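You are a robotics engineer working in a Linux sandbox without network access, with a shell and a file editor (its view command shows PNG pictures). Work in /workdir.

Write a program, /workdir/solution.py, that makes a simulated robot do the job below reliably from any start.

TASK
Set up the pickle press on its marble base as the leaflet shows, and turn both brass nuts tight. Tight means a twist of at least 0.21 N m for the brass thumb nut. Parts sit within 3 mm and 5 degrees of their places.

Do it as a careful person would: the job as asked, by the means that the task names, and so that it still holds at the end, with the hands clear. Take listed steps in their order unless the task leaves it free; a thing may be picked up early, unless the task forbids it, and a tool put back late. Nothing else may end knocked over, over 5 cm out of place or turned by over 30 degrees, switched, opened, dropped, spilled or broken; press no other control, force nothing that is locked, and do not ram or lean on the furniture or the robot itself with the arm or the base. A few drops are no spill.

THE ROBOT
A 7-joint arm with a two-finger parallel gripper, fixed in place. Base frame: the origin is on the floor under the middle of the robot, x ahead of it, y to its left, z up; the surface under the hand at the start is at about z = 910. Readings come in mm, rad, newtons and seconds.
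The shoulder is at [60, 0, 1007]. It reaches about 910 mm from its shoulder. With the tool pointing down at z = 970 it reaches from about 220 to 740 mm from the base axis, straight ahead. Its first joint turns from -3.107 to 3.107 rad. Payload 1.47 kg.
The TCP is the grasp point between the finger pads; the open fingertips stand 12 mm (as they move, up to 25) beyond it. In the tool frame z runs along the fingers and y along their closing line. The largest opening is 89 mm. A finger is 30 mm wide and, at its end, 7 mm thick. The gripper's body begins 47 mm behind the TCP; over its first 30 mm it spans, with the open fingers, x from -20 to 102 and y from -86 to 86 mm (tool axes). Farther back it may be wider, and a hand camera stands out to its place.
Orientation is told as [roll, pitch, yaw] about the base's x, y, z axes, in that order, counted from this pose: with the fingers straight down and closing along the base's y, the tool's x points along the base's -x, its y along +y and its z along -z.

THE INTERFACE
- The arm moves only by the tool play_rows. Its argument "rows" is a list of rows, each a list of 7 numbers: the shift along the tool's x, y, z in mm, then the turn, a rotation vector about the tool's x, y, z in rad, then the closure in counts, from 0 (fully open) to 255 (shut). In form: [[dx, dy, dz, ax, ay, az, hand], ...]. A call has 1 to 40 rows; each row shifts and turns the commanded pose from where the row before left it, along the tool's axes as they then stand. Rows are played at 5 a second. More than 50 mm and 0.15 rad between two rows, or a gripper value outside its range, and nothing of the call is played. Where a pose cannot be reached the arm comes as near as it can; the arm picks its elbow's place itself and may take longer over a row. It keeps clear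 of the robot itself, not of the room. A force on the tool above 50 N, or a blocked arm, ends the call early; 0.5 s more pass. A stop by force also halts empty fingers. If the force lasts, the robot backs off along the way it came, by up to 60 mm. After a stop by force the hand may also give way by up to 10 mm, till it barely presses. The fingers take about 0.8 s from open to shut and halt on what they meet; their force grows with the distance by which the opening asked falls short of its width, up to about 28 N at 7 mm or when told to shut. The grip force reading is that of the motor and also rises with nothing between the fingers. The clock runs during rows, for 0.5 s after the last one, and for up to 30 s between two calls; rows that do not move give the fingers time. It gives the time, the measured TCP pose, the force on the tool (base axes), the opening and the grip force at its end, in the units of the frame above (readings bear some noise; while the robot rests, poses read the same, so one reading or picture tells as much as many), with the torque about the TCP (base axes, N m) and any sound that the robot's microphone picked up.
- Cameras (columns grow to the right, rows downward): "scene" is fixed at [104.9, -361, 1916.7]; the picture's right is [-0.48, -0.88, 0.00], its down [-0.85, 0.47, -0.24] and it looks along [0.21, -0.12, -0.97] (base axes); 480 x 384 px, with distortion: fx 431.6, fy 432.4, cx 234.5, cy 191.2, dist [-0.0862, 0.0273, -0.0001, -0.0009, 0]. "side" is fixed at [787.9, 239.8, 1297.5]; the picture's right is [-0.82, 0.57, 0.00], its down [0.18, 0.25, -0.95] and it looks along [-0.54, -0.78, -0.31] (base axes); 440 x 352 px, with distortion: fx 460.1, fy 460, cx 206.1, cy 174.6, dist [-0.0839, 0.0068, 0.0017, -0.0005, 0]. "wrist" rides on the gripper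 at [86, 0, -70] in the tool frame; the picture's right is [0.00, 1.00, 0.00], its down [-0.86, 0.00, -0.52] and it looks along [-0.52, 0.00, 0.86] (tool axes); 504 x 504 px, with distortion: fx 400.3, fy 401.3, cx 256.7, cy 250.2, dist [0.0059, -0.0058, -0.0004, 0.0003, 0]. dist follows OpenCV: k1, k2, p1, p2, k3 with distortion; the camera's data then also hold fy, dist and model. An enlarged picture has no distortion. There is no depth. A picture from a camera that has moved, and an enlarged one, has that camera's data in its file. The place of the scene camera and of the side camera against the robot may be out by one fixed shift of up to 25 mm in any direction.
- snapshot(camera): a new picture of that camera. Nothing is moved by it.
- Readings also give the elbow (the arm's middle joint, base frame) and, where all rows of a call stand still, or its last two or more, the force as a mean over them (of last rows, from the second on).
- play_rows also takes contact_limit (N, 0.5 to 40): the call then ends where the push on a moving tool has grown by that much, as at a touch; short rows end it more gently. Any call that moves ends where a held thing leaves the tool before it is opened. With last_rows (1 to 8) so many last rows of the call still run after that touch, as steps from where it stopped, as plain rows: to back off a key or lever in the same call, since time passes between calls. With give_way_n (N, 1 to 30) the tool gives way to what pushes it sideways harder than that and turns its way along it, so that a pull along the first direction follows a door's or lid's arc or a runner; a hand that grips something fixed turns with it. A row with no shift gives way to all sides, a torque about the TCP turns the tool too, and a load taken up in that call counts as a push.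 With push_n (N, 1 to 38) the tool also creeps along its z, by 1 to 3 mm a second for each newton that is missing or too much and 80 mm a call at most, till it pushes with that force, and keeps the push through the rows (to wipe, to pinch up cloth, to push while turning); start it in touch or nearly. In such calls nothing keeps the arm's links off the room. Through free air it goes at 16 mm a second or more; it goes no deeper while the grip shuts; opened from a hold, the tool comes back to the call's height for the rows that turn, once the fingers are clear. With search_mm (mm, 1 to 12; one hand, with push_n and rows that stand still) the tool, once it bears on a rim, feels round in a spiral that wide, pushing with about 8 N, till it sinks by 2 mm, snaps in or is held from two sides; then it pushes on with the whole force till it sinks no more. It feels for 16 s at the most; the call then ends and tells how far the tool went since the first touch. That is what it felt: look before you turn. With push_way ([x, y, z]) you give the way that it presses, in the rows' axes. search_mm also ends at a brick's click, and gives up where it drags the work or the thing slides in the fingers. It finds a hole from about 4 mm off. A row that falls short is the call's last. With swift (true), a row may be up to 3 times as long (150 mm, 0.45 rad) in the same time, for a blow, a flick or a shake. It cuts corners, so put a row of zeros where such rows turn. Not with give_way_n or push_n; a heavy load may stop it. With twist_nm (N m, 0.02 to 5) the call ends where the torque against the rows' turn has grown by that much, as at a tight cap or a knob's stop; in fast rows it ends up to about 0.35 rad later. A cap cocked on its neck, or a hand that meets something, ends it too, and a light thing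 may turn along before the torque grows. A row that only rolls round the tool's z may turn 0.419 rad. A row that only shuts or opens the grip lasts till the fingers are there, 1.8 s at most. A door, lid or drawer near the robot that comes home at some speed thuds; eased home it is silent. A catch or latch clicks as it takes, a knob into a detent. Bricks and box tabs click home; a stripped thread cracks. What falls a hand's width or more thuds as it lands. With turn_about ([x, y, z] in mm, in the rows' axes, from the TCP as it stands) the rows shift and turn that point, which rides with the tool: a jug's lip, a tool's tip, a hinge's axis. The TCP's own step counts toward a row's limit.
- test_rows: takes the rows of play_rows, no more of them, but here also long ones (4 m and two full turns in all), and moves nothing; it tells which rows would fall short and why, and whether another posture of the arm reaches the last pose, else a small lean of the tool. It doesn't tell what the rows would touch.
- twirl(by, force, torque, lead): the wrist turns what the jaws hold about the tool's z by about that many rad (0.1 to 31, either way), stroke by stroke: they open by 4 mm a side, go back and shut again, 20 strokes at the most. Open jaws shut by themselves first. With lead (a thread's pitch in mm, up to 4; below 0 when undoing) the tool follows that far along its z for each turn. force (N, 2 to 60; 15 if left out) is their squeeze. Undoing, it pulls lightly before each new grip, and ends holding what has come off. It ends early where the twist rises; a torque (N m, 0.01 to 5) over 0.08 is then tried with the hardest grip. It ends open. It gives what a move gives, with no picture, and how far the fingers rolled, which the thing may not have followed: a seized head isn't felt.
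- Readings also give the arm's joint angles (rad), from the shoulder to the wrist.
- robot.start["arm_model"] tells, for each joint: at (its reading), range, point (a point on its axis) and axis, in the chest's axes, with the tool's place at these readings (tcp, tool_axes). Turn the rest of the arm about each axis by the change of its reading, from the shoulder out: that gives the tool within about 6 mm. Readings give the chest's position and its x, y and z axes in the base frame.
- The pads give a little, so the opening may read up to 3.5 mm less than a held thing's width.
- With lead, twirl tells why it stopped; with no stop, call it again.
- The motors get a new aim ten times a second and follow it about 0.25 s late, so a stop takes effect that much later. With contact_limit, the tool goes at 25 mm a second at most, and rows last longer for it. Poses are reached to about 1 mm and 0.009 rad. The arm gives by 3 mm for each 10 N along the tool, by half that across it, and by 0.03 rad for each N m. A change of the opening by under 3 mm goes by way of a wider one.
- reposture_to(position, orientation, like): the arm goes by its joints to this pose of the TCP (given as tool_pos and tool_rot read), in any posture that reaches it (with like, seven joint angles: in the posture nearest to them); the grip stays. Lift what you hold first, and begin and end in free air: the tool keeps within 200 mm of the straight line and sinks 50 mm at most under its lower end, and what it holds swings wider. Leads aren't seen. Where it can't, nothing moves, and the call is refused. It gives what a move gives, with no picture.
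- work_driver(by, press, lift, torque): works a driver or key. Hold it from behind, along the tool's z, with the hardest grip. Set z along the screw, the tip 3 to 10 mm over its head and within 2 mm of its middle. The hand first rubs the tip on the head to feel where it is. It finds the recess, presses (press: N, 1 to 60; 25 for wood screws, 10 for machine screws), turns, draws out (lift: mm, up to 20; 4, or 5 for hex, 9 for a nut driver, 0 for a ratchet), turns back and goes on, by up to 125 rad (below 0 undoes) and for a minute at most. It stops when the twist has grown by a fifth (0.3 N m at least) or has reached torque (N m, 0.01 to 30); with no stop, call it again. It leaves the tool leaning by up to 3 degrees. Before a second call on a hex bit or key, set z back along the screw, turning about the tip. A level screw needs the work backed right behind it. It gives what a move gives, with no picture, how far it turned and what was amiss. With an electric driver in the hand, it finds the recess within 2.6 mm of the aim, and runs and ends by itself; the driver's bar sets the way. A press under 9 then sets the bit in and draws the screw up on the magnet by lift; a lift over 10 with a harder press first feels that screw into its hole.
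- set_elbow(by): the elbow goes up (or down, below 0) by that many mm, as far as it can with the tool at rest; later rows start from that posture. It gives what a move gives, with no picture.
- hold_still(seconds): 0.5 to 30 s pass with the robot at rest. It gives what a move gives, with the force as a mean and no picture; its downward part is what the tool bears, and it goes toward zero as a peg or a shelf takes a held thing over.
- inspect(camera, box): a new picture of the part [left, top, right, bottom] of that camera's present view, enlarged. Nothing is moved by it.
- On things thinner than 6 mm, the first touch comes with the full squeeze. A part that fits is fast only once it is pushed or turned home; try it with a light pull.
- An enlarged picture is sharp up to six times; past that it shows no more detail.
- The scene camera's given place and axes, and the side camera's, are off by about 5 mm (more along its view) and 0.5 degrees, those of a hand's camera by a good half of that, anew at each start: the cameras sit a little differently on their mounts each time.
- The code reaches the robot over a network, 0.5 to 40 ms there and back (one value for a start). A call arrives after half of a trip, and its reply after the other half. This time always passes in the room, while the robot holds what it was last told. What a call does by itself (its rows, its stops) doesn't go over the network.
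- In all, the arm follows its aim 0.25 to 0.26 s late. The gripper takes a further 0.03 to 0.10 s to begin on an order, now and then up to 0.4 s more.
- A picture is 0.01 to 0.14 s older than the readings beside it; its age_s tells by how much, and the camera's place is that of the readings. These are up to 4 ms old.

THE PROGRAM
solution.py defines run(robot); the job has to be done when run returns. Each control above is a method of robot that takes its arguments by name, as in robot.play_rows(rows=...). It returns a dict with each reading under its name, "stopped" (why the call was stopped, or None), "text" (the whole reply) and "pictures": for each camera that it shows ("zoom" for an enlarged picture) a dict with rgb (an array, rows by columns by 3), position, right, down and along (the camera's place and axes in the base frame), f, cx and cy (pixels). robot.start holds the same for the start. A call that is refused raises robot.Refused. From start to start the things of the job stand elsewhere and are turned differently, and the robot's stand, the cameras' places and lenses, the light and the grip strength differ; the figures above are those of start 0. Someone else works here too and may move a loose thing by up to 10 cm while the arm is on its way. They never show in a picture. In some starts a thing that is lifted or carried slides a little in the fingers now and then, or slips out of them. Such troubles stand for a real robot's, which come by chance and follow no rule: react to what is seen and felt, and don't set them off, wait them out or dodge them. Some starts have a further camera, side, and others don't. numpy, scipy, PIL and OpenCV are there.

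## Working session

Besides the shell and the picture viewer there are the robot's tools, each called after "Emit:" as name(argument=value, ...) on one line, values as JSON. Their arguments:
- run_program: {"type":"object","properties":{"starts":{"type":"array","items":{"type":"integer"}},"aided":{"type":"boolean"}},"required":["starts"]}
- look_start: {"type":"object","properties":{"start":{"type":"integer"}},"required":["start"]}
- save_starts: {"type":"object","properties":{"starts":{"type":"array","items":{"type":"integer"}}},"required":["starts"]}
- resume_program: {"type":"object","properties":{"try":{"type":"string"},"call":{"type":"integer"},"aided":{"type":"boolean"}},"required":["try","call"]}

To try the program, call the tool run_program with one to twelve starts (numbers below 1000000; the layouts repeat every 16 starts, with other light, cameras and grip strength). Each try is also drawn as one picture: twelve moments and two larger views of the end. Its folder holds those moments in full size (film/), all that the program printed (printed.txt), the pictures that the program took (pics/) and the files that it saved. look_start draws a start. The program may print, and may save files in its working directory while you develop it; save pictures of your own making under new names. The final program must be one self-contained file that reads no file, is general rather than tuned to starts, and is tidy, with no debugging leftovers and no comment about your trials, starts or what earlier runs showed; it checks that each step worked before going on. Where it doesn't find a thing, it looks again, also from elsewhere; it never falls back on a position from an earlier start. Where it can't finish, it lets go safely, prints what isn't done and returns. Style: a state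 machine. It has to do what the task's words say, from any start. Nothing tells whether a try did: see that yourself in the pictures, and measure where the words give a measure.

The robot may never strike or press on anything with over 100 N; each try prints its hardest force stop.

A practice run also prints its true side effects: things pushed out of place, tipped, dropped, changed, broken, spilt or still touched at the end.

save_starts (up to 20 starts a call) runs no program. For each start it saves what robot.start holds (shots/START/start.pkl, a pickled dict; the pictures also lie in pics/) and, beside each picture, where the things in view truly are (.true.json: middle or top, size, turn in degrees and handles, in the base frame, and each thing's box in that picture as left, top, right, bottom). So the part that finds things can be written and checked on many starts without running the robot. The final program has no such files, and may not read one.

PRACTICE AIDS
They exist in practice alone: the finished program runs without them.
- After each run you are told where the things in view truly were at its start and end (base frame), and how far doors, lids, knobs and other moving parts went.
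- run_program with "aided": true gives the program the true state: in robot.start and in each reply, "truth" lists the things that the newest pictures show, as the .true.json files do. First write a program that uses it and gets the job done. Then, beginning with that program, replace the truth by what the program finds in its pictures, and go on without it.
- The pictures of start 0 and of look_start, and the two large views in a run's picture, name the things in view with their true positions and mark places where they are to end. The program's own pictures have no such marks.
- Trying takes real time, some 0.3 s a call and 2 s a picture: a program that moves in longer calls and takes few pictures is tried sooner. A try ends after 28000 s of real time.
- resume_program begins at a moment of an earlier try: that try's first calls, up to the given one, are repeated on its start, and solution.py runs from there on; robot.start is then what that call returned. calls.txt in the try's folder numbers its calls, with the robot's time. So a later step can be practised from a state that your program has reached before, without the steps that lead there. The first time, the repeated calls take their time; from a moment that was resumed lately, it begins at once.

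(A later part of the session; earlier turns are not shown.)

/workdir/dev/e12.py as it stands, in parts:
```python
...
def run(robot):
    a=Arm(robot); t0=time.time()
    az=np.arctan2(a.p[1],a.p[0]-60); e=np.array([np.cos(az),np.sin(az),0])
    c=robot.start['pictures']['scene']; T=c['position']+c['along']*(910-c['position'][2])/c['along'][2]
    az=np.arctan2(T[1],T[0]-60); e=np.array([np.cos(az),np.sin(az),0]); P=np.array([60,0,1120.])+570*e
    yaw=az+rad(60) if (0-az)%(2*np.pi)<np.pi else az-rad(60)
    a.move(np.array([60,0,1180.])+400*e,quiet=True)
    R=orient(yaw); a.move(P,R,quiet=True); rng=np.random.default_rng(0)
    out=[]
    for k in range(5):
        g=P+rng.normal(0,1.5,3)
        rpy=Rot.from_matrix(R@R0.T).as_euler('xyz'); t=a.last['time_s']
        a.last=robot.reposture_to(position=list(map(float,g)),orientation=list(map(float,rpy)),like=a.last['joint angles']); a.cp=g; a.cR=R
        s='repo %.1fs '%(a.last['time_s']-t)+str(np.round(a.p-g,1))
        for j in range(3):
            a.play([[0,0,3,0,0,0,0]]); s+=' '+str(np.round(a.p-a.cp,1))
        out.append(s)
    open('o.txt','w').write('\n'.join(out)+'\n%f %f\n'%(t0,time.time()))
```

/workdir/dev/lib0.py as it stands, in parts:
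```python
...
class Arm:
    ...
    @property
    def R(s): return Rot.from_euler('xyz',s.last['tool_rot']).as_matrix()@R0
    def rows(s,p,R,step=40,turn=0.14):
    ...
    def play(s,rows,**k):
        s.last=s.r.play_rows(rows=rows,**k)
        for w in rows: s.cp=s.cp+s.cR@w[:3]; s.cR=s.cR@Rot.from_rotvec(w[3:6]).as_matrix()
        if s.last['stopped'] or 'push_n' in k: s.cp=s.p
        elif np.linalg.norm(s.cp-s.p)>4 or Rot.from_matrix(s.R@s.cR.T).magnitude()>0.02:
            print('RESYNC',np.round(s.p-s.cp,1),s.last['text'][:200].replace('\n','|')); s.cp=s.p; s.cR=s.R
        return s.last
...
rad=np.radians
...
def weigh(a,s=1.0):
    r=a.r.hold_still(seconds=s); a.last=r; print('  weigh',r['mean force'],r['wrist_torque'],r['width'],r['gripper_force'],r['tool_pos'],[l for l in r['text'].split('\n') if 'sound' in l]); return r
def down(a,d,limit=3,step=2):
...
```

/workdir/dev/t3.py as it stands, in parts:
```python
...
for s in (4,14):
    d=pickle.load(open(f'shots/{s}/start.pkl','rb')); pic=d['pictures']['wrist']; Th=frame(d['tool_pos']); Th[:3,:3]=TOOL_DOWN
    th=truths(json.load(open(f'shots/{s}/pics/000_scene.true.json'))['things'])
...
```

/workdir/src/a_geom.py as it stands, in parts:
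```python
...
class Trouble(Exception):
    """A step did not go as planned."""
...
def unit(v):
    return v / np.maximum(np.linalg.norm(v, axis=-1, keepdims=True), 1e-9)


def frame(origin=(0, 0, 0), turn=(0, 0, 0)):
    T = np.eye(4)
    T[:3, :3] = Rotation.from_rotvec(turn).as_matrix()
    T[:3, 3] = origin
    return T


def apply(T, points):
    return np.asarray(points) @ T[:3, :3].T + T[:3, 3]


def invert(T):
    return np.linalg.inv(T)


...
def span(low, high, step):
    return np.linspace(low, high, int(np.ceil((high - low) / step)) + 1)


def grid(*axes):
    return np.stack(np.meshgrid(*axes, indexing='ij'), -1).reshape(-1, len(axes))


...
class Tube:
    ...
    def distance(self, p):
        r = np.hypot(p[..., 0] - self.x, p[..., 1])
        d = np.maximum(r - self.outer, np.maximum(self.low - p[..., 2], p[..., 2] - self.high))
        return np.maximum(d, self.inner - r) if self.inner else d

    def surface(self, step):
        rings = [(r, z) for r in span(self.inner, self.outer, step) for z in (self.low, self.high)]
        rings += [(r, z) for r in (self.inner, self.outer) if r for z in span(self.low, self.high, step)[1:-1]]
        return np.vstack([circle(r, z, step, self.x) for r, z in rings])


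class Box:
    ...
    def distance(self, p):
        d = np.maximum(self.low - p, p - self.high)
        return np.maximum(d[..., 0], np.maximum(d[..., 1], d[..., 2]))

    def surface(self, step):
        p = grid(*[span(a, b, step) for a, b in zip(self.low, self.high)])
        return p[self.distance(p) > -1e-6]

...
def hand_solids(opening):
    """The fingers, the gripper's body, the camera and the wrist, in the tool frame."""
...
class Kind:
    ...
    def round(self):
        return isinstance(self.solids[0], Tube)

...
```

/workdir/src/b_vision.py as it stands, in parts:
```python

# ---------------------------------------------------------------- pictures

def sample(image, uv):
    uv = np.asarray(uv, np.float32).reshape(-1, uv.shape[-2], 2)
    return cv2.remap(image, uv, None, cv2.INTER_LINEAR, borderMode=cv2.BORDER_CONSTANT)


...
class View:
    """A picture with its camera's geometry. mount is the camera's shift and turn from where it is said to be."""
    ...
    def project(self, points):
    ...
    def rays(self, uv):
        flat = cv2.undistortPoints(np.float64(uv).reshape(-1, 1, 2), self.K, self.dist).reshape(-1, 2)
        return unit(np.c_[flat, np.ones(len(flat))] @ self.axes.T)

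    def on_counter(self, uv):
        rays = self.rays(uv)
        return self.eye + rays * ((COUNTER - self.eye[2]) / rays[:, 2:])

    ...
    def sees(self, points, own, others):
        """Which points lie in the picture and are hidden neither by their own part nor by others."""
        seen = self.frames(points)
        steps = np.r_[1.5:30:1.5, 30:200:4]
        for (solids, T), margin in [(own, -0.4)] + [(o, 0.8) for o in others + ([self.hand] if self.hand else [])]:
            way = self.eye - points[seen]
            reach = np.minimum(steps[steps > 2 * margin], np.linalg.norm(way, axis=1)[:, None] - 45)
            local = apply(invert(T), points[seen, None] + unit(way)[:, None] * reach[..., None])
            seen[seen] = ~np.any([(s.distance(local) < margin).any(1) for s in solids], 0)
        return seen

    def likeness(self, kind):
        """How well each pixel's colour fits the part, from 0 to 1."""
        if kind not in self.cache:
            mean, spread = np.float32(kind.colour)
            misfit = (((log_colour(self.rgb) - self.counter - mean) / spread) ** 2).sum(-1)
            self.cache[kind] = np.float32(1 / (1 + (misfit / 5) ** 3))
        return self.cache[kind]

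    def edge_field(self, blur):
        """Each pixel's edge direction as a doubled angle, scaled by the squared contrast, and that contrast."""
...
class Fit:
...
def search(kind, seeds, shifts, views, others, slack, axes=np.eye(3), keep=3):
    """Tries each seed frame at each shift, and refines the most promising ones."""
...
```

View /workdir/pics/o1.png

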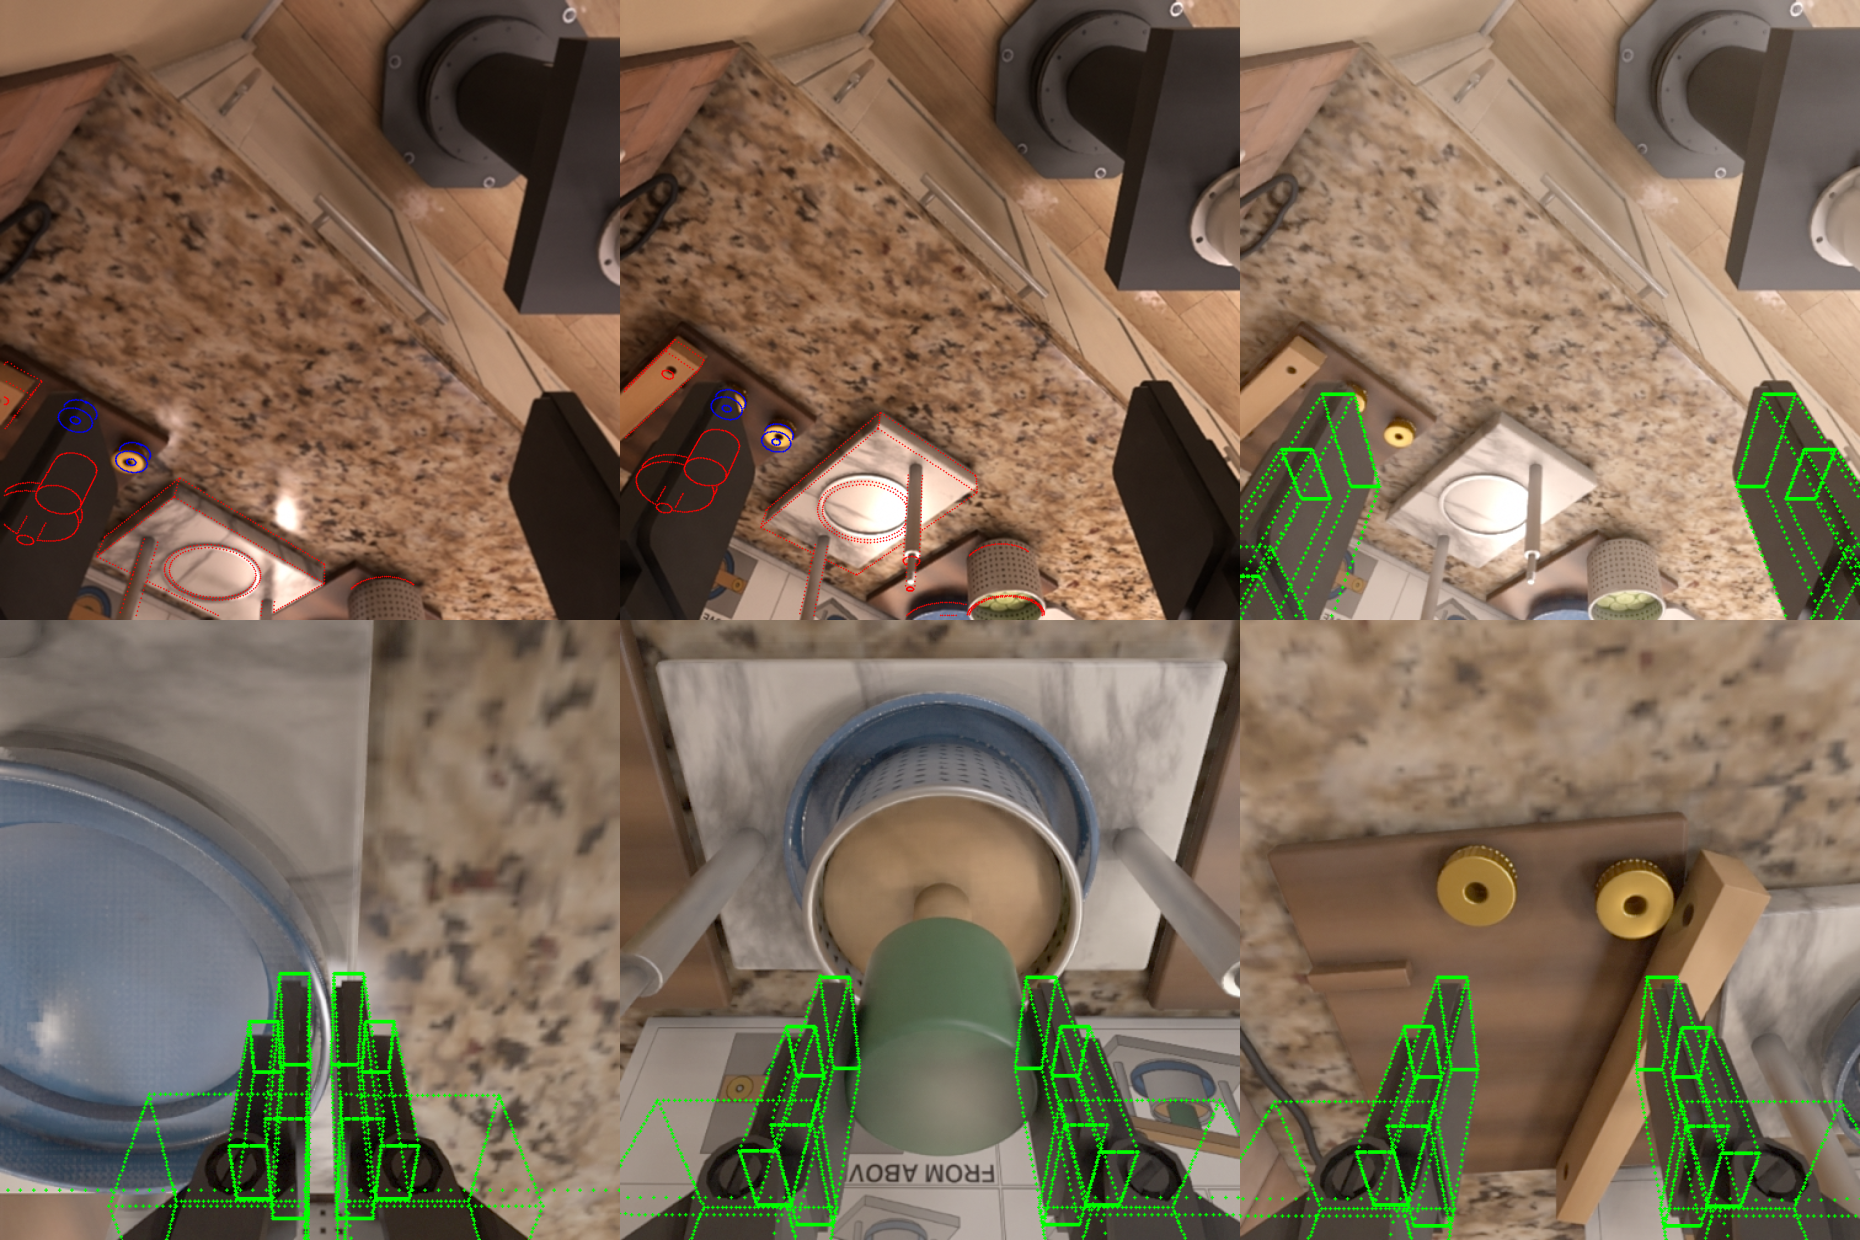

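```bash
cd /workdir && python - <<'E'
s=open('src/b_vision.py').read()
old=s[s.index("        seen = self.frames(points)\n"):s.index("    def likeness")]
new='''        seen = self.frames(points)

        def hide(solids, T, starts, ways, steps, margin):
            local = apply(invert(T), starts[seen, None] + ways[seen, None] * steps[:, None])
            seen[seen] = ~np.any([(s.distance(local) < margin).any(1) for s in solids], 0)

        ways, steps = unit(self.eye - points), np.r_[1.5:30:1.5, 30:200:4]
        steps = steps[steps < np.linalg.norm(self.eye - points, axis=1).mean()]
        hide(*own, points, ways, steps, -0.4)
        for solids, T in others:
            hide(solids, T, points, ways, steps[1:], 0.8)
        if self.hand:
            far = min(np.linalg.norm(self.eye - points, axis=1).min(), 150)
            hide(*self.hand, np.broadcast_to(self.eye, points.shape), -ways, np.arange(55, far, 3.), 1.)
            hide(*self.hand, points, ways, steps[1:20], 0.8)
        return seen

'''
s=s.replace(old,new)
s+='''
def stances(kind, spot, yaw, support, fallen):
    """Frames in which a part may rest on a surface at this spot: as it should, or as it may have fallen."""
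    if not fallen:
        turns = [(yaw + d, 0, 0) for d in ([0] if kind.round else rad([-4, -2, 0, 2, 4]))]
    elif kind.round:
        leans = (12, 25, 90) if kind.height > 0.5 * kind.radius else (12, 25)
        turns = [(0, np.pi, 0)] + [(a, rad(b), 0) for a in rad(np.arange(0, 360, 30)) for b in leans]
    else:
        turns = [(yaw + rad(a), rad(b), rad(c)) for a in (-4, 0, 4) for b in (-12, -6, 0, 6, 12) for c in (0, 90)]
    frames = []
    for turn in turns:
        T = frame(turn=Rotation.from_euler('ZYX', turn).as_rotvec())
        middle, lowest = apply(T, UP * kind.height / 2), apply(T, kind.surface(6))[:, 2].min()
        frames.append(frame([spot[0] - middle[0], spot[1] - middle[1], support - lowest]) @ T)
    return frames


def candidates(kind, views, middle, count):
    """Spots around middle where the pictures show a patch of the part's colour and size: (spot, yaw, support)."""
    cell, body = 3., kind.solids[0]
    xs = np.arange(-560, 561, cell)
    cells = grid(middle[0] + xs, middle[1] + xs, [0.]).reshape(len(xs), len(xs), 3)
    near = np.arange(-int(kind.radius / cell) - 5, int(kind.radius / cell) + 6) * cell
    top = body.surface(6)[:, 2].max()
    yaws, supports = [0.] if kind.round else rad(np.arange(0, 180, 6)), COUNTER + np.array([0, 12, 22])
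    best = np.full(cells.shape[:2], -1.)
    which = np.zeros(cells.shape[:2] + (2,))
    for support in supports:
        points = cells + UP * (support + top - 3)
        shown = [v.frames(points) for v in views]
        likeness = sum(sample(v.likeness(kind), v.project(points)) for v in views) / (np.sum(shown, 0) + 0.3)
        for yaw in yaws:
            local = apply(frame(turn=UP * -yaw), grid(near, near, [0.])).reshape(len(near), len(near), 3)
            d = np.hypot(*local.T[:2]) - body.outer if kind.round else body.distance(local + UP * top / 2)
            inside, around = d < -1, (d > 4) & (d < 14)
            response = cv2.filter2D(np.float32(likeness), -1, inside / inside.sum() - 0.8 * around / around.sum())
            which[response > best] = yaw, support
            best = np.maximum(best, response)
    peaks = np.argwhere((best == ndimage.maximum_filter(best, 11)) & (best > 0.06))
    peaks = sorted(map(tuple, peaks), key=lambda at: -best[at])[:count]
    return [(cells[at][:2], *which[at]) for at in peaks]


def clearest(views, point, count):
    """The views that show a point largest."""
    showing = [v for v in views if v.sees(point[None], ([], np.eye(4)), [])[0] and v.frames(point, 25)]
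    return sorted(showing, key=lambda v: np.linalg.norm(v.eye - point))[:count]


def find(kind, views, middle, others, taken=()):
    """The best fit of a part anywhere in these views, away from the spots that are taken."""
    spots = [c for c in candidates(kind, views, middle, 5) if all(np.linalg.norm(c[0] - t[:2]) > 20 for t in taken)]
    shifts = grid(span(-9, 9, 0.75 * kind.step), span(-9, 9, 0.75 * kind.step), [-6., 0., 6.])
    best = Fit(np.eye(4))
    for fallen in (False, True):
        for spot, yaw, support in spots[:3 if fallen else 5]:
            near = clearest(views, np.r_[spot, support + kind.height / 2], 3)
            slack = [10, 10, 8] + ([0.3] * 3 if fallen else [0.03, 0.03, 0.1])
            fit = search(kind, stances(kind, spot, yaw, support, fallen), shifts, near, others, slack)
            if fit.good and fit.score > best.score + 0.03 * fallen:
                best = fit
            if best.edges > 0.8:
                return best
        if kind is BASE:
            break
    return best


# ---------------------------------------------------------------- the camera's mount and the room

def match_pictures(pictures):
    """Pairs of pixels that show the same speck in two pictures: (first, second, its pixels, the other's)."""
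    sift = cv2.SIFT_create(contrastThreshold=0.008)
    found = [sift.detectAndCompute(cv2.cvtColor(p['rgb'], cv2.COLOR_RGB2GRAY), None) for p in pictures]
    pixels = [np.array([k.pt for k in keys]) - 0.25 for keys, _ in found]
    matches = []
    for i in range(len(pictures)):
        for j in range(i):
            pairs = np.array([(a.queryIdx, a.trainIdx) for a, b in cv2.BFMatcher().knnMatch(found[i][1], found[j][1], 2)
                              if a.distance < 0.8 * b.distance])
            if len(pairs) >= 10:
                matches.append((i, j, pixels[i][pairs[:, 0]], pixels[j][pairs[:, 1]]))
    return matches


def calibrate(pictures, matches):
    """The hand camera's true mount: the one with which the counter's specks lie still from picture to picture."""
    def apart(mount, pairs):
        views = [View(p, mount) for p in pictures]
        return [(views[i].on_counter(a) - views[j].on_counter(b))[:, :2] for i, j, a, b in pairs]

    mount = np.zeros(6)
    for limit in (14, 4, 1.5):
        kept = []
        for (i, j, a, b), gap in zip(matches, apart(mount, matches)):
            flat = np.linalg.norm(gap, axis=1) < limit
            if flat.sum() >= 25:
                kept.append((i, j, *(c[flat][::1 + flat.sum() // 200] for c in (a, b))))
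        if len(kept) < 4:
            raise Trouble('the counter shows too little to check the hand camera against')
        mount = least_squares(lambda m: np.concatenate(apart(m, kept)).ravel(), mount, loss='soft_l1',
                              f_scale=limit / 4, x_scale=[1, 1, 1, .003, .003, .003]).x
    return mount


def triangulate(views, matches):
    cloud = []
    for i, j, first, second in matches:
        a, b, apart = views[i].rays(first), views[j].rays(second), views[j].eye - views[i].eye
        c = np.minimum((a * b).sum(1), 0.9999)
        s, t = (a @ apart - c * (b @ apart)) / (1 - c * c), (c * (a @ apart) - b @ apart) / (1 - c * c)
        p, q = views[i].eye + a * s[:, None], views[j].eye + b * t[:, None]
        sure = (np.linalg.norm(p - q, axis=1) < 2) & (c < np.cos(rad(8))) & (s > 100) & (t > 100)
        cloud.append((p + q)[sure] / 2)
    return np.vstack(cloud)


def steep_planes(cloud, clear):
    """Walls and the standing leaflet, as (normal, offset); the points in clear lie in front of them all."""
    cloud = cloud[cloud[:, 2] > COUNTER + 25]
    cloud = cloud[np.unique(np.round(cloud / 6), axis=0, return_index=True)[1]]
    planes, dice = [], np.random.default_rng(0)
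    while len(cloud) >= 12 and len(planes) < 5:
        a, b, c = cloud[dice.integers(len(cloud), size=(3, 4000))]
        normals = unit(np.cross(b - a, c - a))
        normals *= np.sign(((SHOULDER - a) * normals).sum(1))[:, None]
        offsets = (a * normals).sum(1)
        fit = (np.abs(normals[:, 2] - 0.25) < 0.35) & ((clear @ normals.T - offsets).min(0) > 20)
        on = (np.abs(cloud @ normals.T - offsets) < 3) & fit
        on = on[:, on.sum(0).argmax()]
        if on.sum() < 12:
            break
        middle = cloud[on].mean(0)
        normal = np.linalg.svd(cloud[on] - middle, full_matrices=False)[2][2]
        if abs(normal[2]) < 0.1:
            normal = np.r_[np.linalg.svd((cloud[on] - middle)[:, :2], full_matrices=False)[2][1], 0]
        normal *= np.sign((SHOULDER - middle) @ normal)
        planes.append((normal, middle @ normal))
        cloud = cloud[((cloud - middle) @ normal > 12) & ~on]
    return planes

'''
open('src/b_vision.py','w').write(s)
E
cat > src/c_motion.py <<'E'

# ---------------------------------------------------------------- poses, reach and free space

CAMERA = np.array([86., 0., -70.])
CAMERA_AXES = np.array([[0., 1., 0.], [-0.856, 0., -0.517], [-0.517, 0., 0.856]]).T
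EASY_REACH, FULL_REACH = 641., 647.


def bearing(p):
    return np.arctan2(p[..., 1], p[..., 0] - SHOULDER[0])


def to_frames(poses):
    poses = np.asarray(poses, float)
    T = np.zeros(poses.shape[:-1] + (4, 4))
    T[..., :3, :3] = Rotation.from_euler('xyz', poses[..., 3:]).as_matrix() @ TOOL_DOWN
    T[..., :3, 3], T[..., 3, 3] = poses[..., :3], 1
    return T


def to_pose(T, near_yaw=None):
    """The pose of a hand frame, with the yaw inside the wrist's range or nearest to near_yaw."""
    pose = np.r_[T[:3, 3], Rotation.from_matrix(T[:3, :3] @ TOOL_DOWN).as_euler('xyz')]
    near_yaw = bearing(pose) + np.pi if near_yaw is None else near_yaw
    pose[5] = near_yaw + (pose[5] - near_yaw + np.pi) % (2 * np.pi) - np.pi
    return pose


def raised(pose, by):
    return pose + [0, 0, by, 0, 0, 0]


def stretch(poses):
    """The distance from the shoulder to the arm's wrist centre."""
    T = to_frames(poses)
    z = T[..., :3, 2]
    wrist = T[..., :3, 3] - 246.8 * z - SHOULDER
    return np.linalg.norm(wrist - 76 * unit(wrist - z * (wrist * z).sum(-1, keepdims=True)), axis=-1)


def reachable(poses, reach=EASY_REACH):
    poses = np.asarray(poses)
    return ((stretch(poses) < reach) & (np.abs(poses[..., 5] - bearing(poses) - np.pi) < rad(168))
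            & (np.hypot(poses[..., 0], poses[..., 1]) > 260))


def line(start, end, step):
    """Poses from start to end; a turn counts as the way that a point 100 mm out goes."""
    length = np.linalg.norm((end - start) * [1, 1, 1, 100, 100, 100])
    return np.linspace(start, end, int(np.ceil(length / step)) + 1)


@lru_cache(maxsize=None)
def hand_points(opening):
    solids = hand_solids(opening)
    return np.vstack([s.surface(16) for s in solids[:6]] + [s.surface(6) for s in solids[6:]])


class Room:
    """The height of everything on the counter, from known parts and walls."""
    CELL, HALF = 2., 340

    def __init__(self, middle, planes, parts):
        self.corner = middle[:2] - self.CELL * self.HALF
        xs = np.arange(2 * self.HALF) * self.CELL
        x, y = np.meshgrid(self.corner[0] + xs, self.corner[1] + xs, indexing='ij')
        height = np.full(x.shape, COUNTER)
        for normal, offset in planes:
            height = np.maximum(height, np.minimum((offset - normal[0] * x - normal[1] * y) / max(normal[2], 1e-3), 2000))
        for part in parts:
            points = apply(part.T, part.kind.surface(2))
            np.maximum.at(height, self.cells(points), points[:, 2])
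        self.maps = {0: np.float32(height)}

    def cells(self, points):
        at = np.clip(((points[..., :2] - self.corner) / self.CELL + 0.5).astype(int), 0, 2 * self.HALF - 1)
        return at[..., 0], at[..., 1]

    def gaps(self, poses, body, margin):
        """How far a body (points in the tool frame) is above all that lies within margin of it, at each pose."""
        if margin not in self.maps:
            size = 2 * round(margin / self.CELL) + 1
            self.maps[margin] = cv2.dilate(self.maps[0], cv2.getStructuringElement(cv2.MORPH_ELLIPSE, (size, size)))
        T = to_frames(np.atleast_2d(poses))
        points = body @ T[:, :3, :3].transpose(0, 2, 1) + T[:, None, :3, 3]
        return (points[..., 2] - self.maps[margin][self.cells(points)]).min(1)

    def clearance(self, poses, body):
        """The widest of some margins with which the body is free at all of these poses; 0 if it is not free."""
        widest = 0
        for margin in (2, 6, 12):
            if self.gaps(poses, body, margin).min() < 0.5:
                break
            widest = margin
        return widest

    def lowest(self, poses, body, floor, margin=12, above=20):
        """The lowest height of the TCP at which the body may travel through each pose."""
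        poses = np.atleast_2d(poses)
        hanging = (to_frames(poses)[:, 2, :3] @ body.T).min(1)
        return np.maximum(poses[:, 2] + above - self.gaps(poses, body, margin), floor - hanging)

    def route(self, start, goal, body, floor):
        """The shortest free way by at most one waypoint, as legs of poses."""
        ring = [r * np.array([np.cos(a), np.sin(a)]) for r in np.arange(300, 661, 60)
                for a in (bearing(start) + bearing(goal)) / 2 + rad(np.arange(-40, 41, 8))]
        vias = [(start + goal) / 2] + [np.r_[SHOULDER[:2] + p, start[2], start[3:] + share * (goal - start)[3:]]
                                       for p in ring for share in (0, 0.5, 1)]
        scale = np.array([1, 1, 0, 100, 100, 100])
        lengths = [np.linalg.norm((v - start) * scale) + np.linalg.norm((goal - v) * scale) for v in vias]
        best, best_cost = None, np.inf
        for i in np.argsort(lengths, kind='stable'):
            if lengths[i] + 1 >= best_cost:
                break
            first = line(start, vias[i], 10)
            poses = np.vstack([first, line(vias[i], goal, 10)[1:]])
            way = np.r_[0, np.cumsum(np.linalg.norm(np.diff(poses, axis=0) * scale, axis=1))]
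            need = self.lowest(poses, body, floor)
            ends = np.minimum(way, way[-1] - way) < 22
            need[ends] = self.lowest(poses[ends], body, floor, margin=2)
            need[[0, -1]] = np.maximum(need[[0, -1]], [start[2], goal[2]])
            need = np.minimum(np.maximum.accumulate(need), np.maximum.accumulate(need[::-1])[::-1])
            poses[:, 2] = (need - np.abs(way[:, None] - way)).max(1)
            cost = lengths[i] + 3 * (poses[:, 2].max() - max(start[2], goal[2]))
            if cost < best_cost and (reachable(poses) | ends & (stretch(poses) < FULL_REACH + 1)).all():
                best, best_cost = [poses[:1], poses[:len(first)], poses[len(first) - 1:], goal[None]], cost
        if best is None:
            raise Trouble('no free way leads there')
        return best


# ---------------------------------------------------------------- the robot

class Lost(Trouble):
    """The held part has left the fingers."""


class Arm:
    """The robot's controls, in terms of poses."""

    def __init__(self, robot):
        self.robot, self.reading = robot, robot.start
        self.aim = self.pose
        self.closure, self.holding = 0, False
        self.mount, self.counter = np.zeros(6), None

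    @property
    def pose(self):
        pose = np.r_[self.reading['tool_pos'], self.reading['tool_rot']]
        joints = self.reading['joint angles']
        return to_pose(to_frames(pose), np.pi + joints[0] + joints[2] - joints[6])

    @property
    def T(self):
        return to_frames(self.pose)

    @property
    def opening(self):
        return float(np.clip(self.reading['width'], 0, FULL_OPENING))

    def call(self, control, **arguments):
        try:
            self.reading = getattr(self.robot, control)(**arguments)
        except self.robot.Refused as refusal:
            raise Trouble(f'the robot refused a move ({refusal})') from None
        stopped = self.reading['stopped'] or ''
        if self.holding and (self.opening < 1.5 or 'left the tool' in stopped):
            self.aim, self.holding = self.pose, False
            raise Lost('it slipped out of the fingers')
        return stopped

    def play(self, poses, **options):
        """Goes through the poses, a row each. Tells why the call was stopped, if it was."""
        for first in range(0, len(poses), 40):
            chunk = np.vstack([self.aim, poses[first:first + 40]])
            T = to_frames(chunk)
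            rows = [[*map(float, s[:3, 3]), *map(float, Rotation.from_matrix(s[:3, :3]).as_rotvec()), self.closure]
                    for s in invert(T[:-1]) @ T[1:]]
            stopped = self.call('play_rows', rows=rows, **options)
            self.aim = chunk[-1]
            if stopped or 'push_n' in options:
                self.aim = self.pose
                if "on the row's line" in stopped:
                    passed = np.linspace(chunk[:-1], chunk[1:], 12).reshape(-1, 6)
                    self.aim = passed[np.linalg.norm((passed - self.pose) * [1, 1, 1, 100, 100, 100], axis=1).argmin()]
                return stopped
            if np.linalg.norm((self.pose - self.aim) * [1, 1, 1, 200, 200, 200]) > 16:
                self.aim = self.pose
                raise Trouble('the arm fell short of a pose')
        return ''

    def follow(self, legs, step=35):
        """Goes along legs of poses through free air, pausing at the corners."""
        poses, last = [], self.aim
        for leg in legs:
            leg = np.vstack([last, leg])
            moves = np.diff(leg, axis=0)
            rows = np.maximum(np.linalg.norm(moves[:, :3], axis=1) / step, np.abs(moves[:, 3:]).sum(1) / 0.145)
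            rows, last = np.r_[0, np.cumsum(rows + 1e-9)], leg[-1]
            if rows[-1] > 0.01:
                at = span(0, rows[-1], 1)[1:]
                poses += [*np.stack([np.interp(at, rows, column) for column in leg.T], 1), last]
        if poses and self.play(np.array(poses)):
            raise Trouble('the hand met something on its way')

    def move(self, goal, step=15):
        self.follow([goal[None]], step)

    def settle(self, pose=None):
        """Brings the hand exactly to a pose nearby, and makes that the origin of later rows."""
        pose = self.aim if pose is None else pose
        turn = [float((a + np.pi) % (2 * np.pi) - np.pi) for a in pose[3:]]
        stopped = self.call('reposture_to', position=[float(c) for c in pose[:3]], orientation=turn,
                            like=[float(q) for q in self.reading['joint angles']])
        self.aim = self.pose if stopped else pose
        if stopped:
            raise Trouble('the hand met something on its way')

    def feel(self, goal, limit=3., step=4.):
        """Moves slowly towards goal. Tells whether a touch has stopped it."""
        return bool(self.play(np.vstack([line(self.aim, goal, step)[1:-1], goal]), contact_limit=limit))

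    def set_opening(self, opening):
        self.closure, self.holding = round(255 * (1 - opening / FULL_OPENING)), False
        self.play(np.array([self.aim] * 2))

    def force(self):
        self.call('hold_still', seconds=0.6)
        return np.array(self.reading['mean force'])

    def picture(self, points=None):
        """A picture from the hand's camera; with points, an enlarged one around them."""
        if points is None:
            return self.robot.snapshot(camera='wrist')['pictures']['wrist']
        told = dict(self.robot.start['pictures']['wrist'], position=apply(self.T, CAMERA),
                    **dict(zip(('right', 'down', 'along'), (self.T[:3, :3] @ CAMERA_AXES).T)))
        uv, size = View(told, self.mount).project(points), min(told['rgb'].shape[:2])
        low, high = np.clip(uv.min(0), 0, size), np.clip(uv.max(0), 0, size)
        side = max((high - low).max(), size / 5)
        if side > 0.85 * size:
            return self.picture()
        corner = np.clip((low + high - side) / 2, 0, size - side)
        return self.robot.inspect(camera='wrist', box=[int(c) for c in (*corner, *(corner + side))])['pictures']['zoom']

    def hand(self):
        return hand_solids(self.opening), self.T

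    def look(self, points=None):
        return View(self.picture(points), self.mount, self.counter, self.hand())


def viewpoint(target, yaw, lean, distance):
    """The pose from which the hand's camera looks at a target."""
    pose = np.array([0, 0, 0, 0, -lean, yaw])
    pose[:3] = target - apply(to_frames(pose), CAMERA + distance * CAMERA_AXES[:, 2])
    return pose

E
```

```text
(no output)
```

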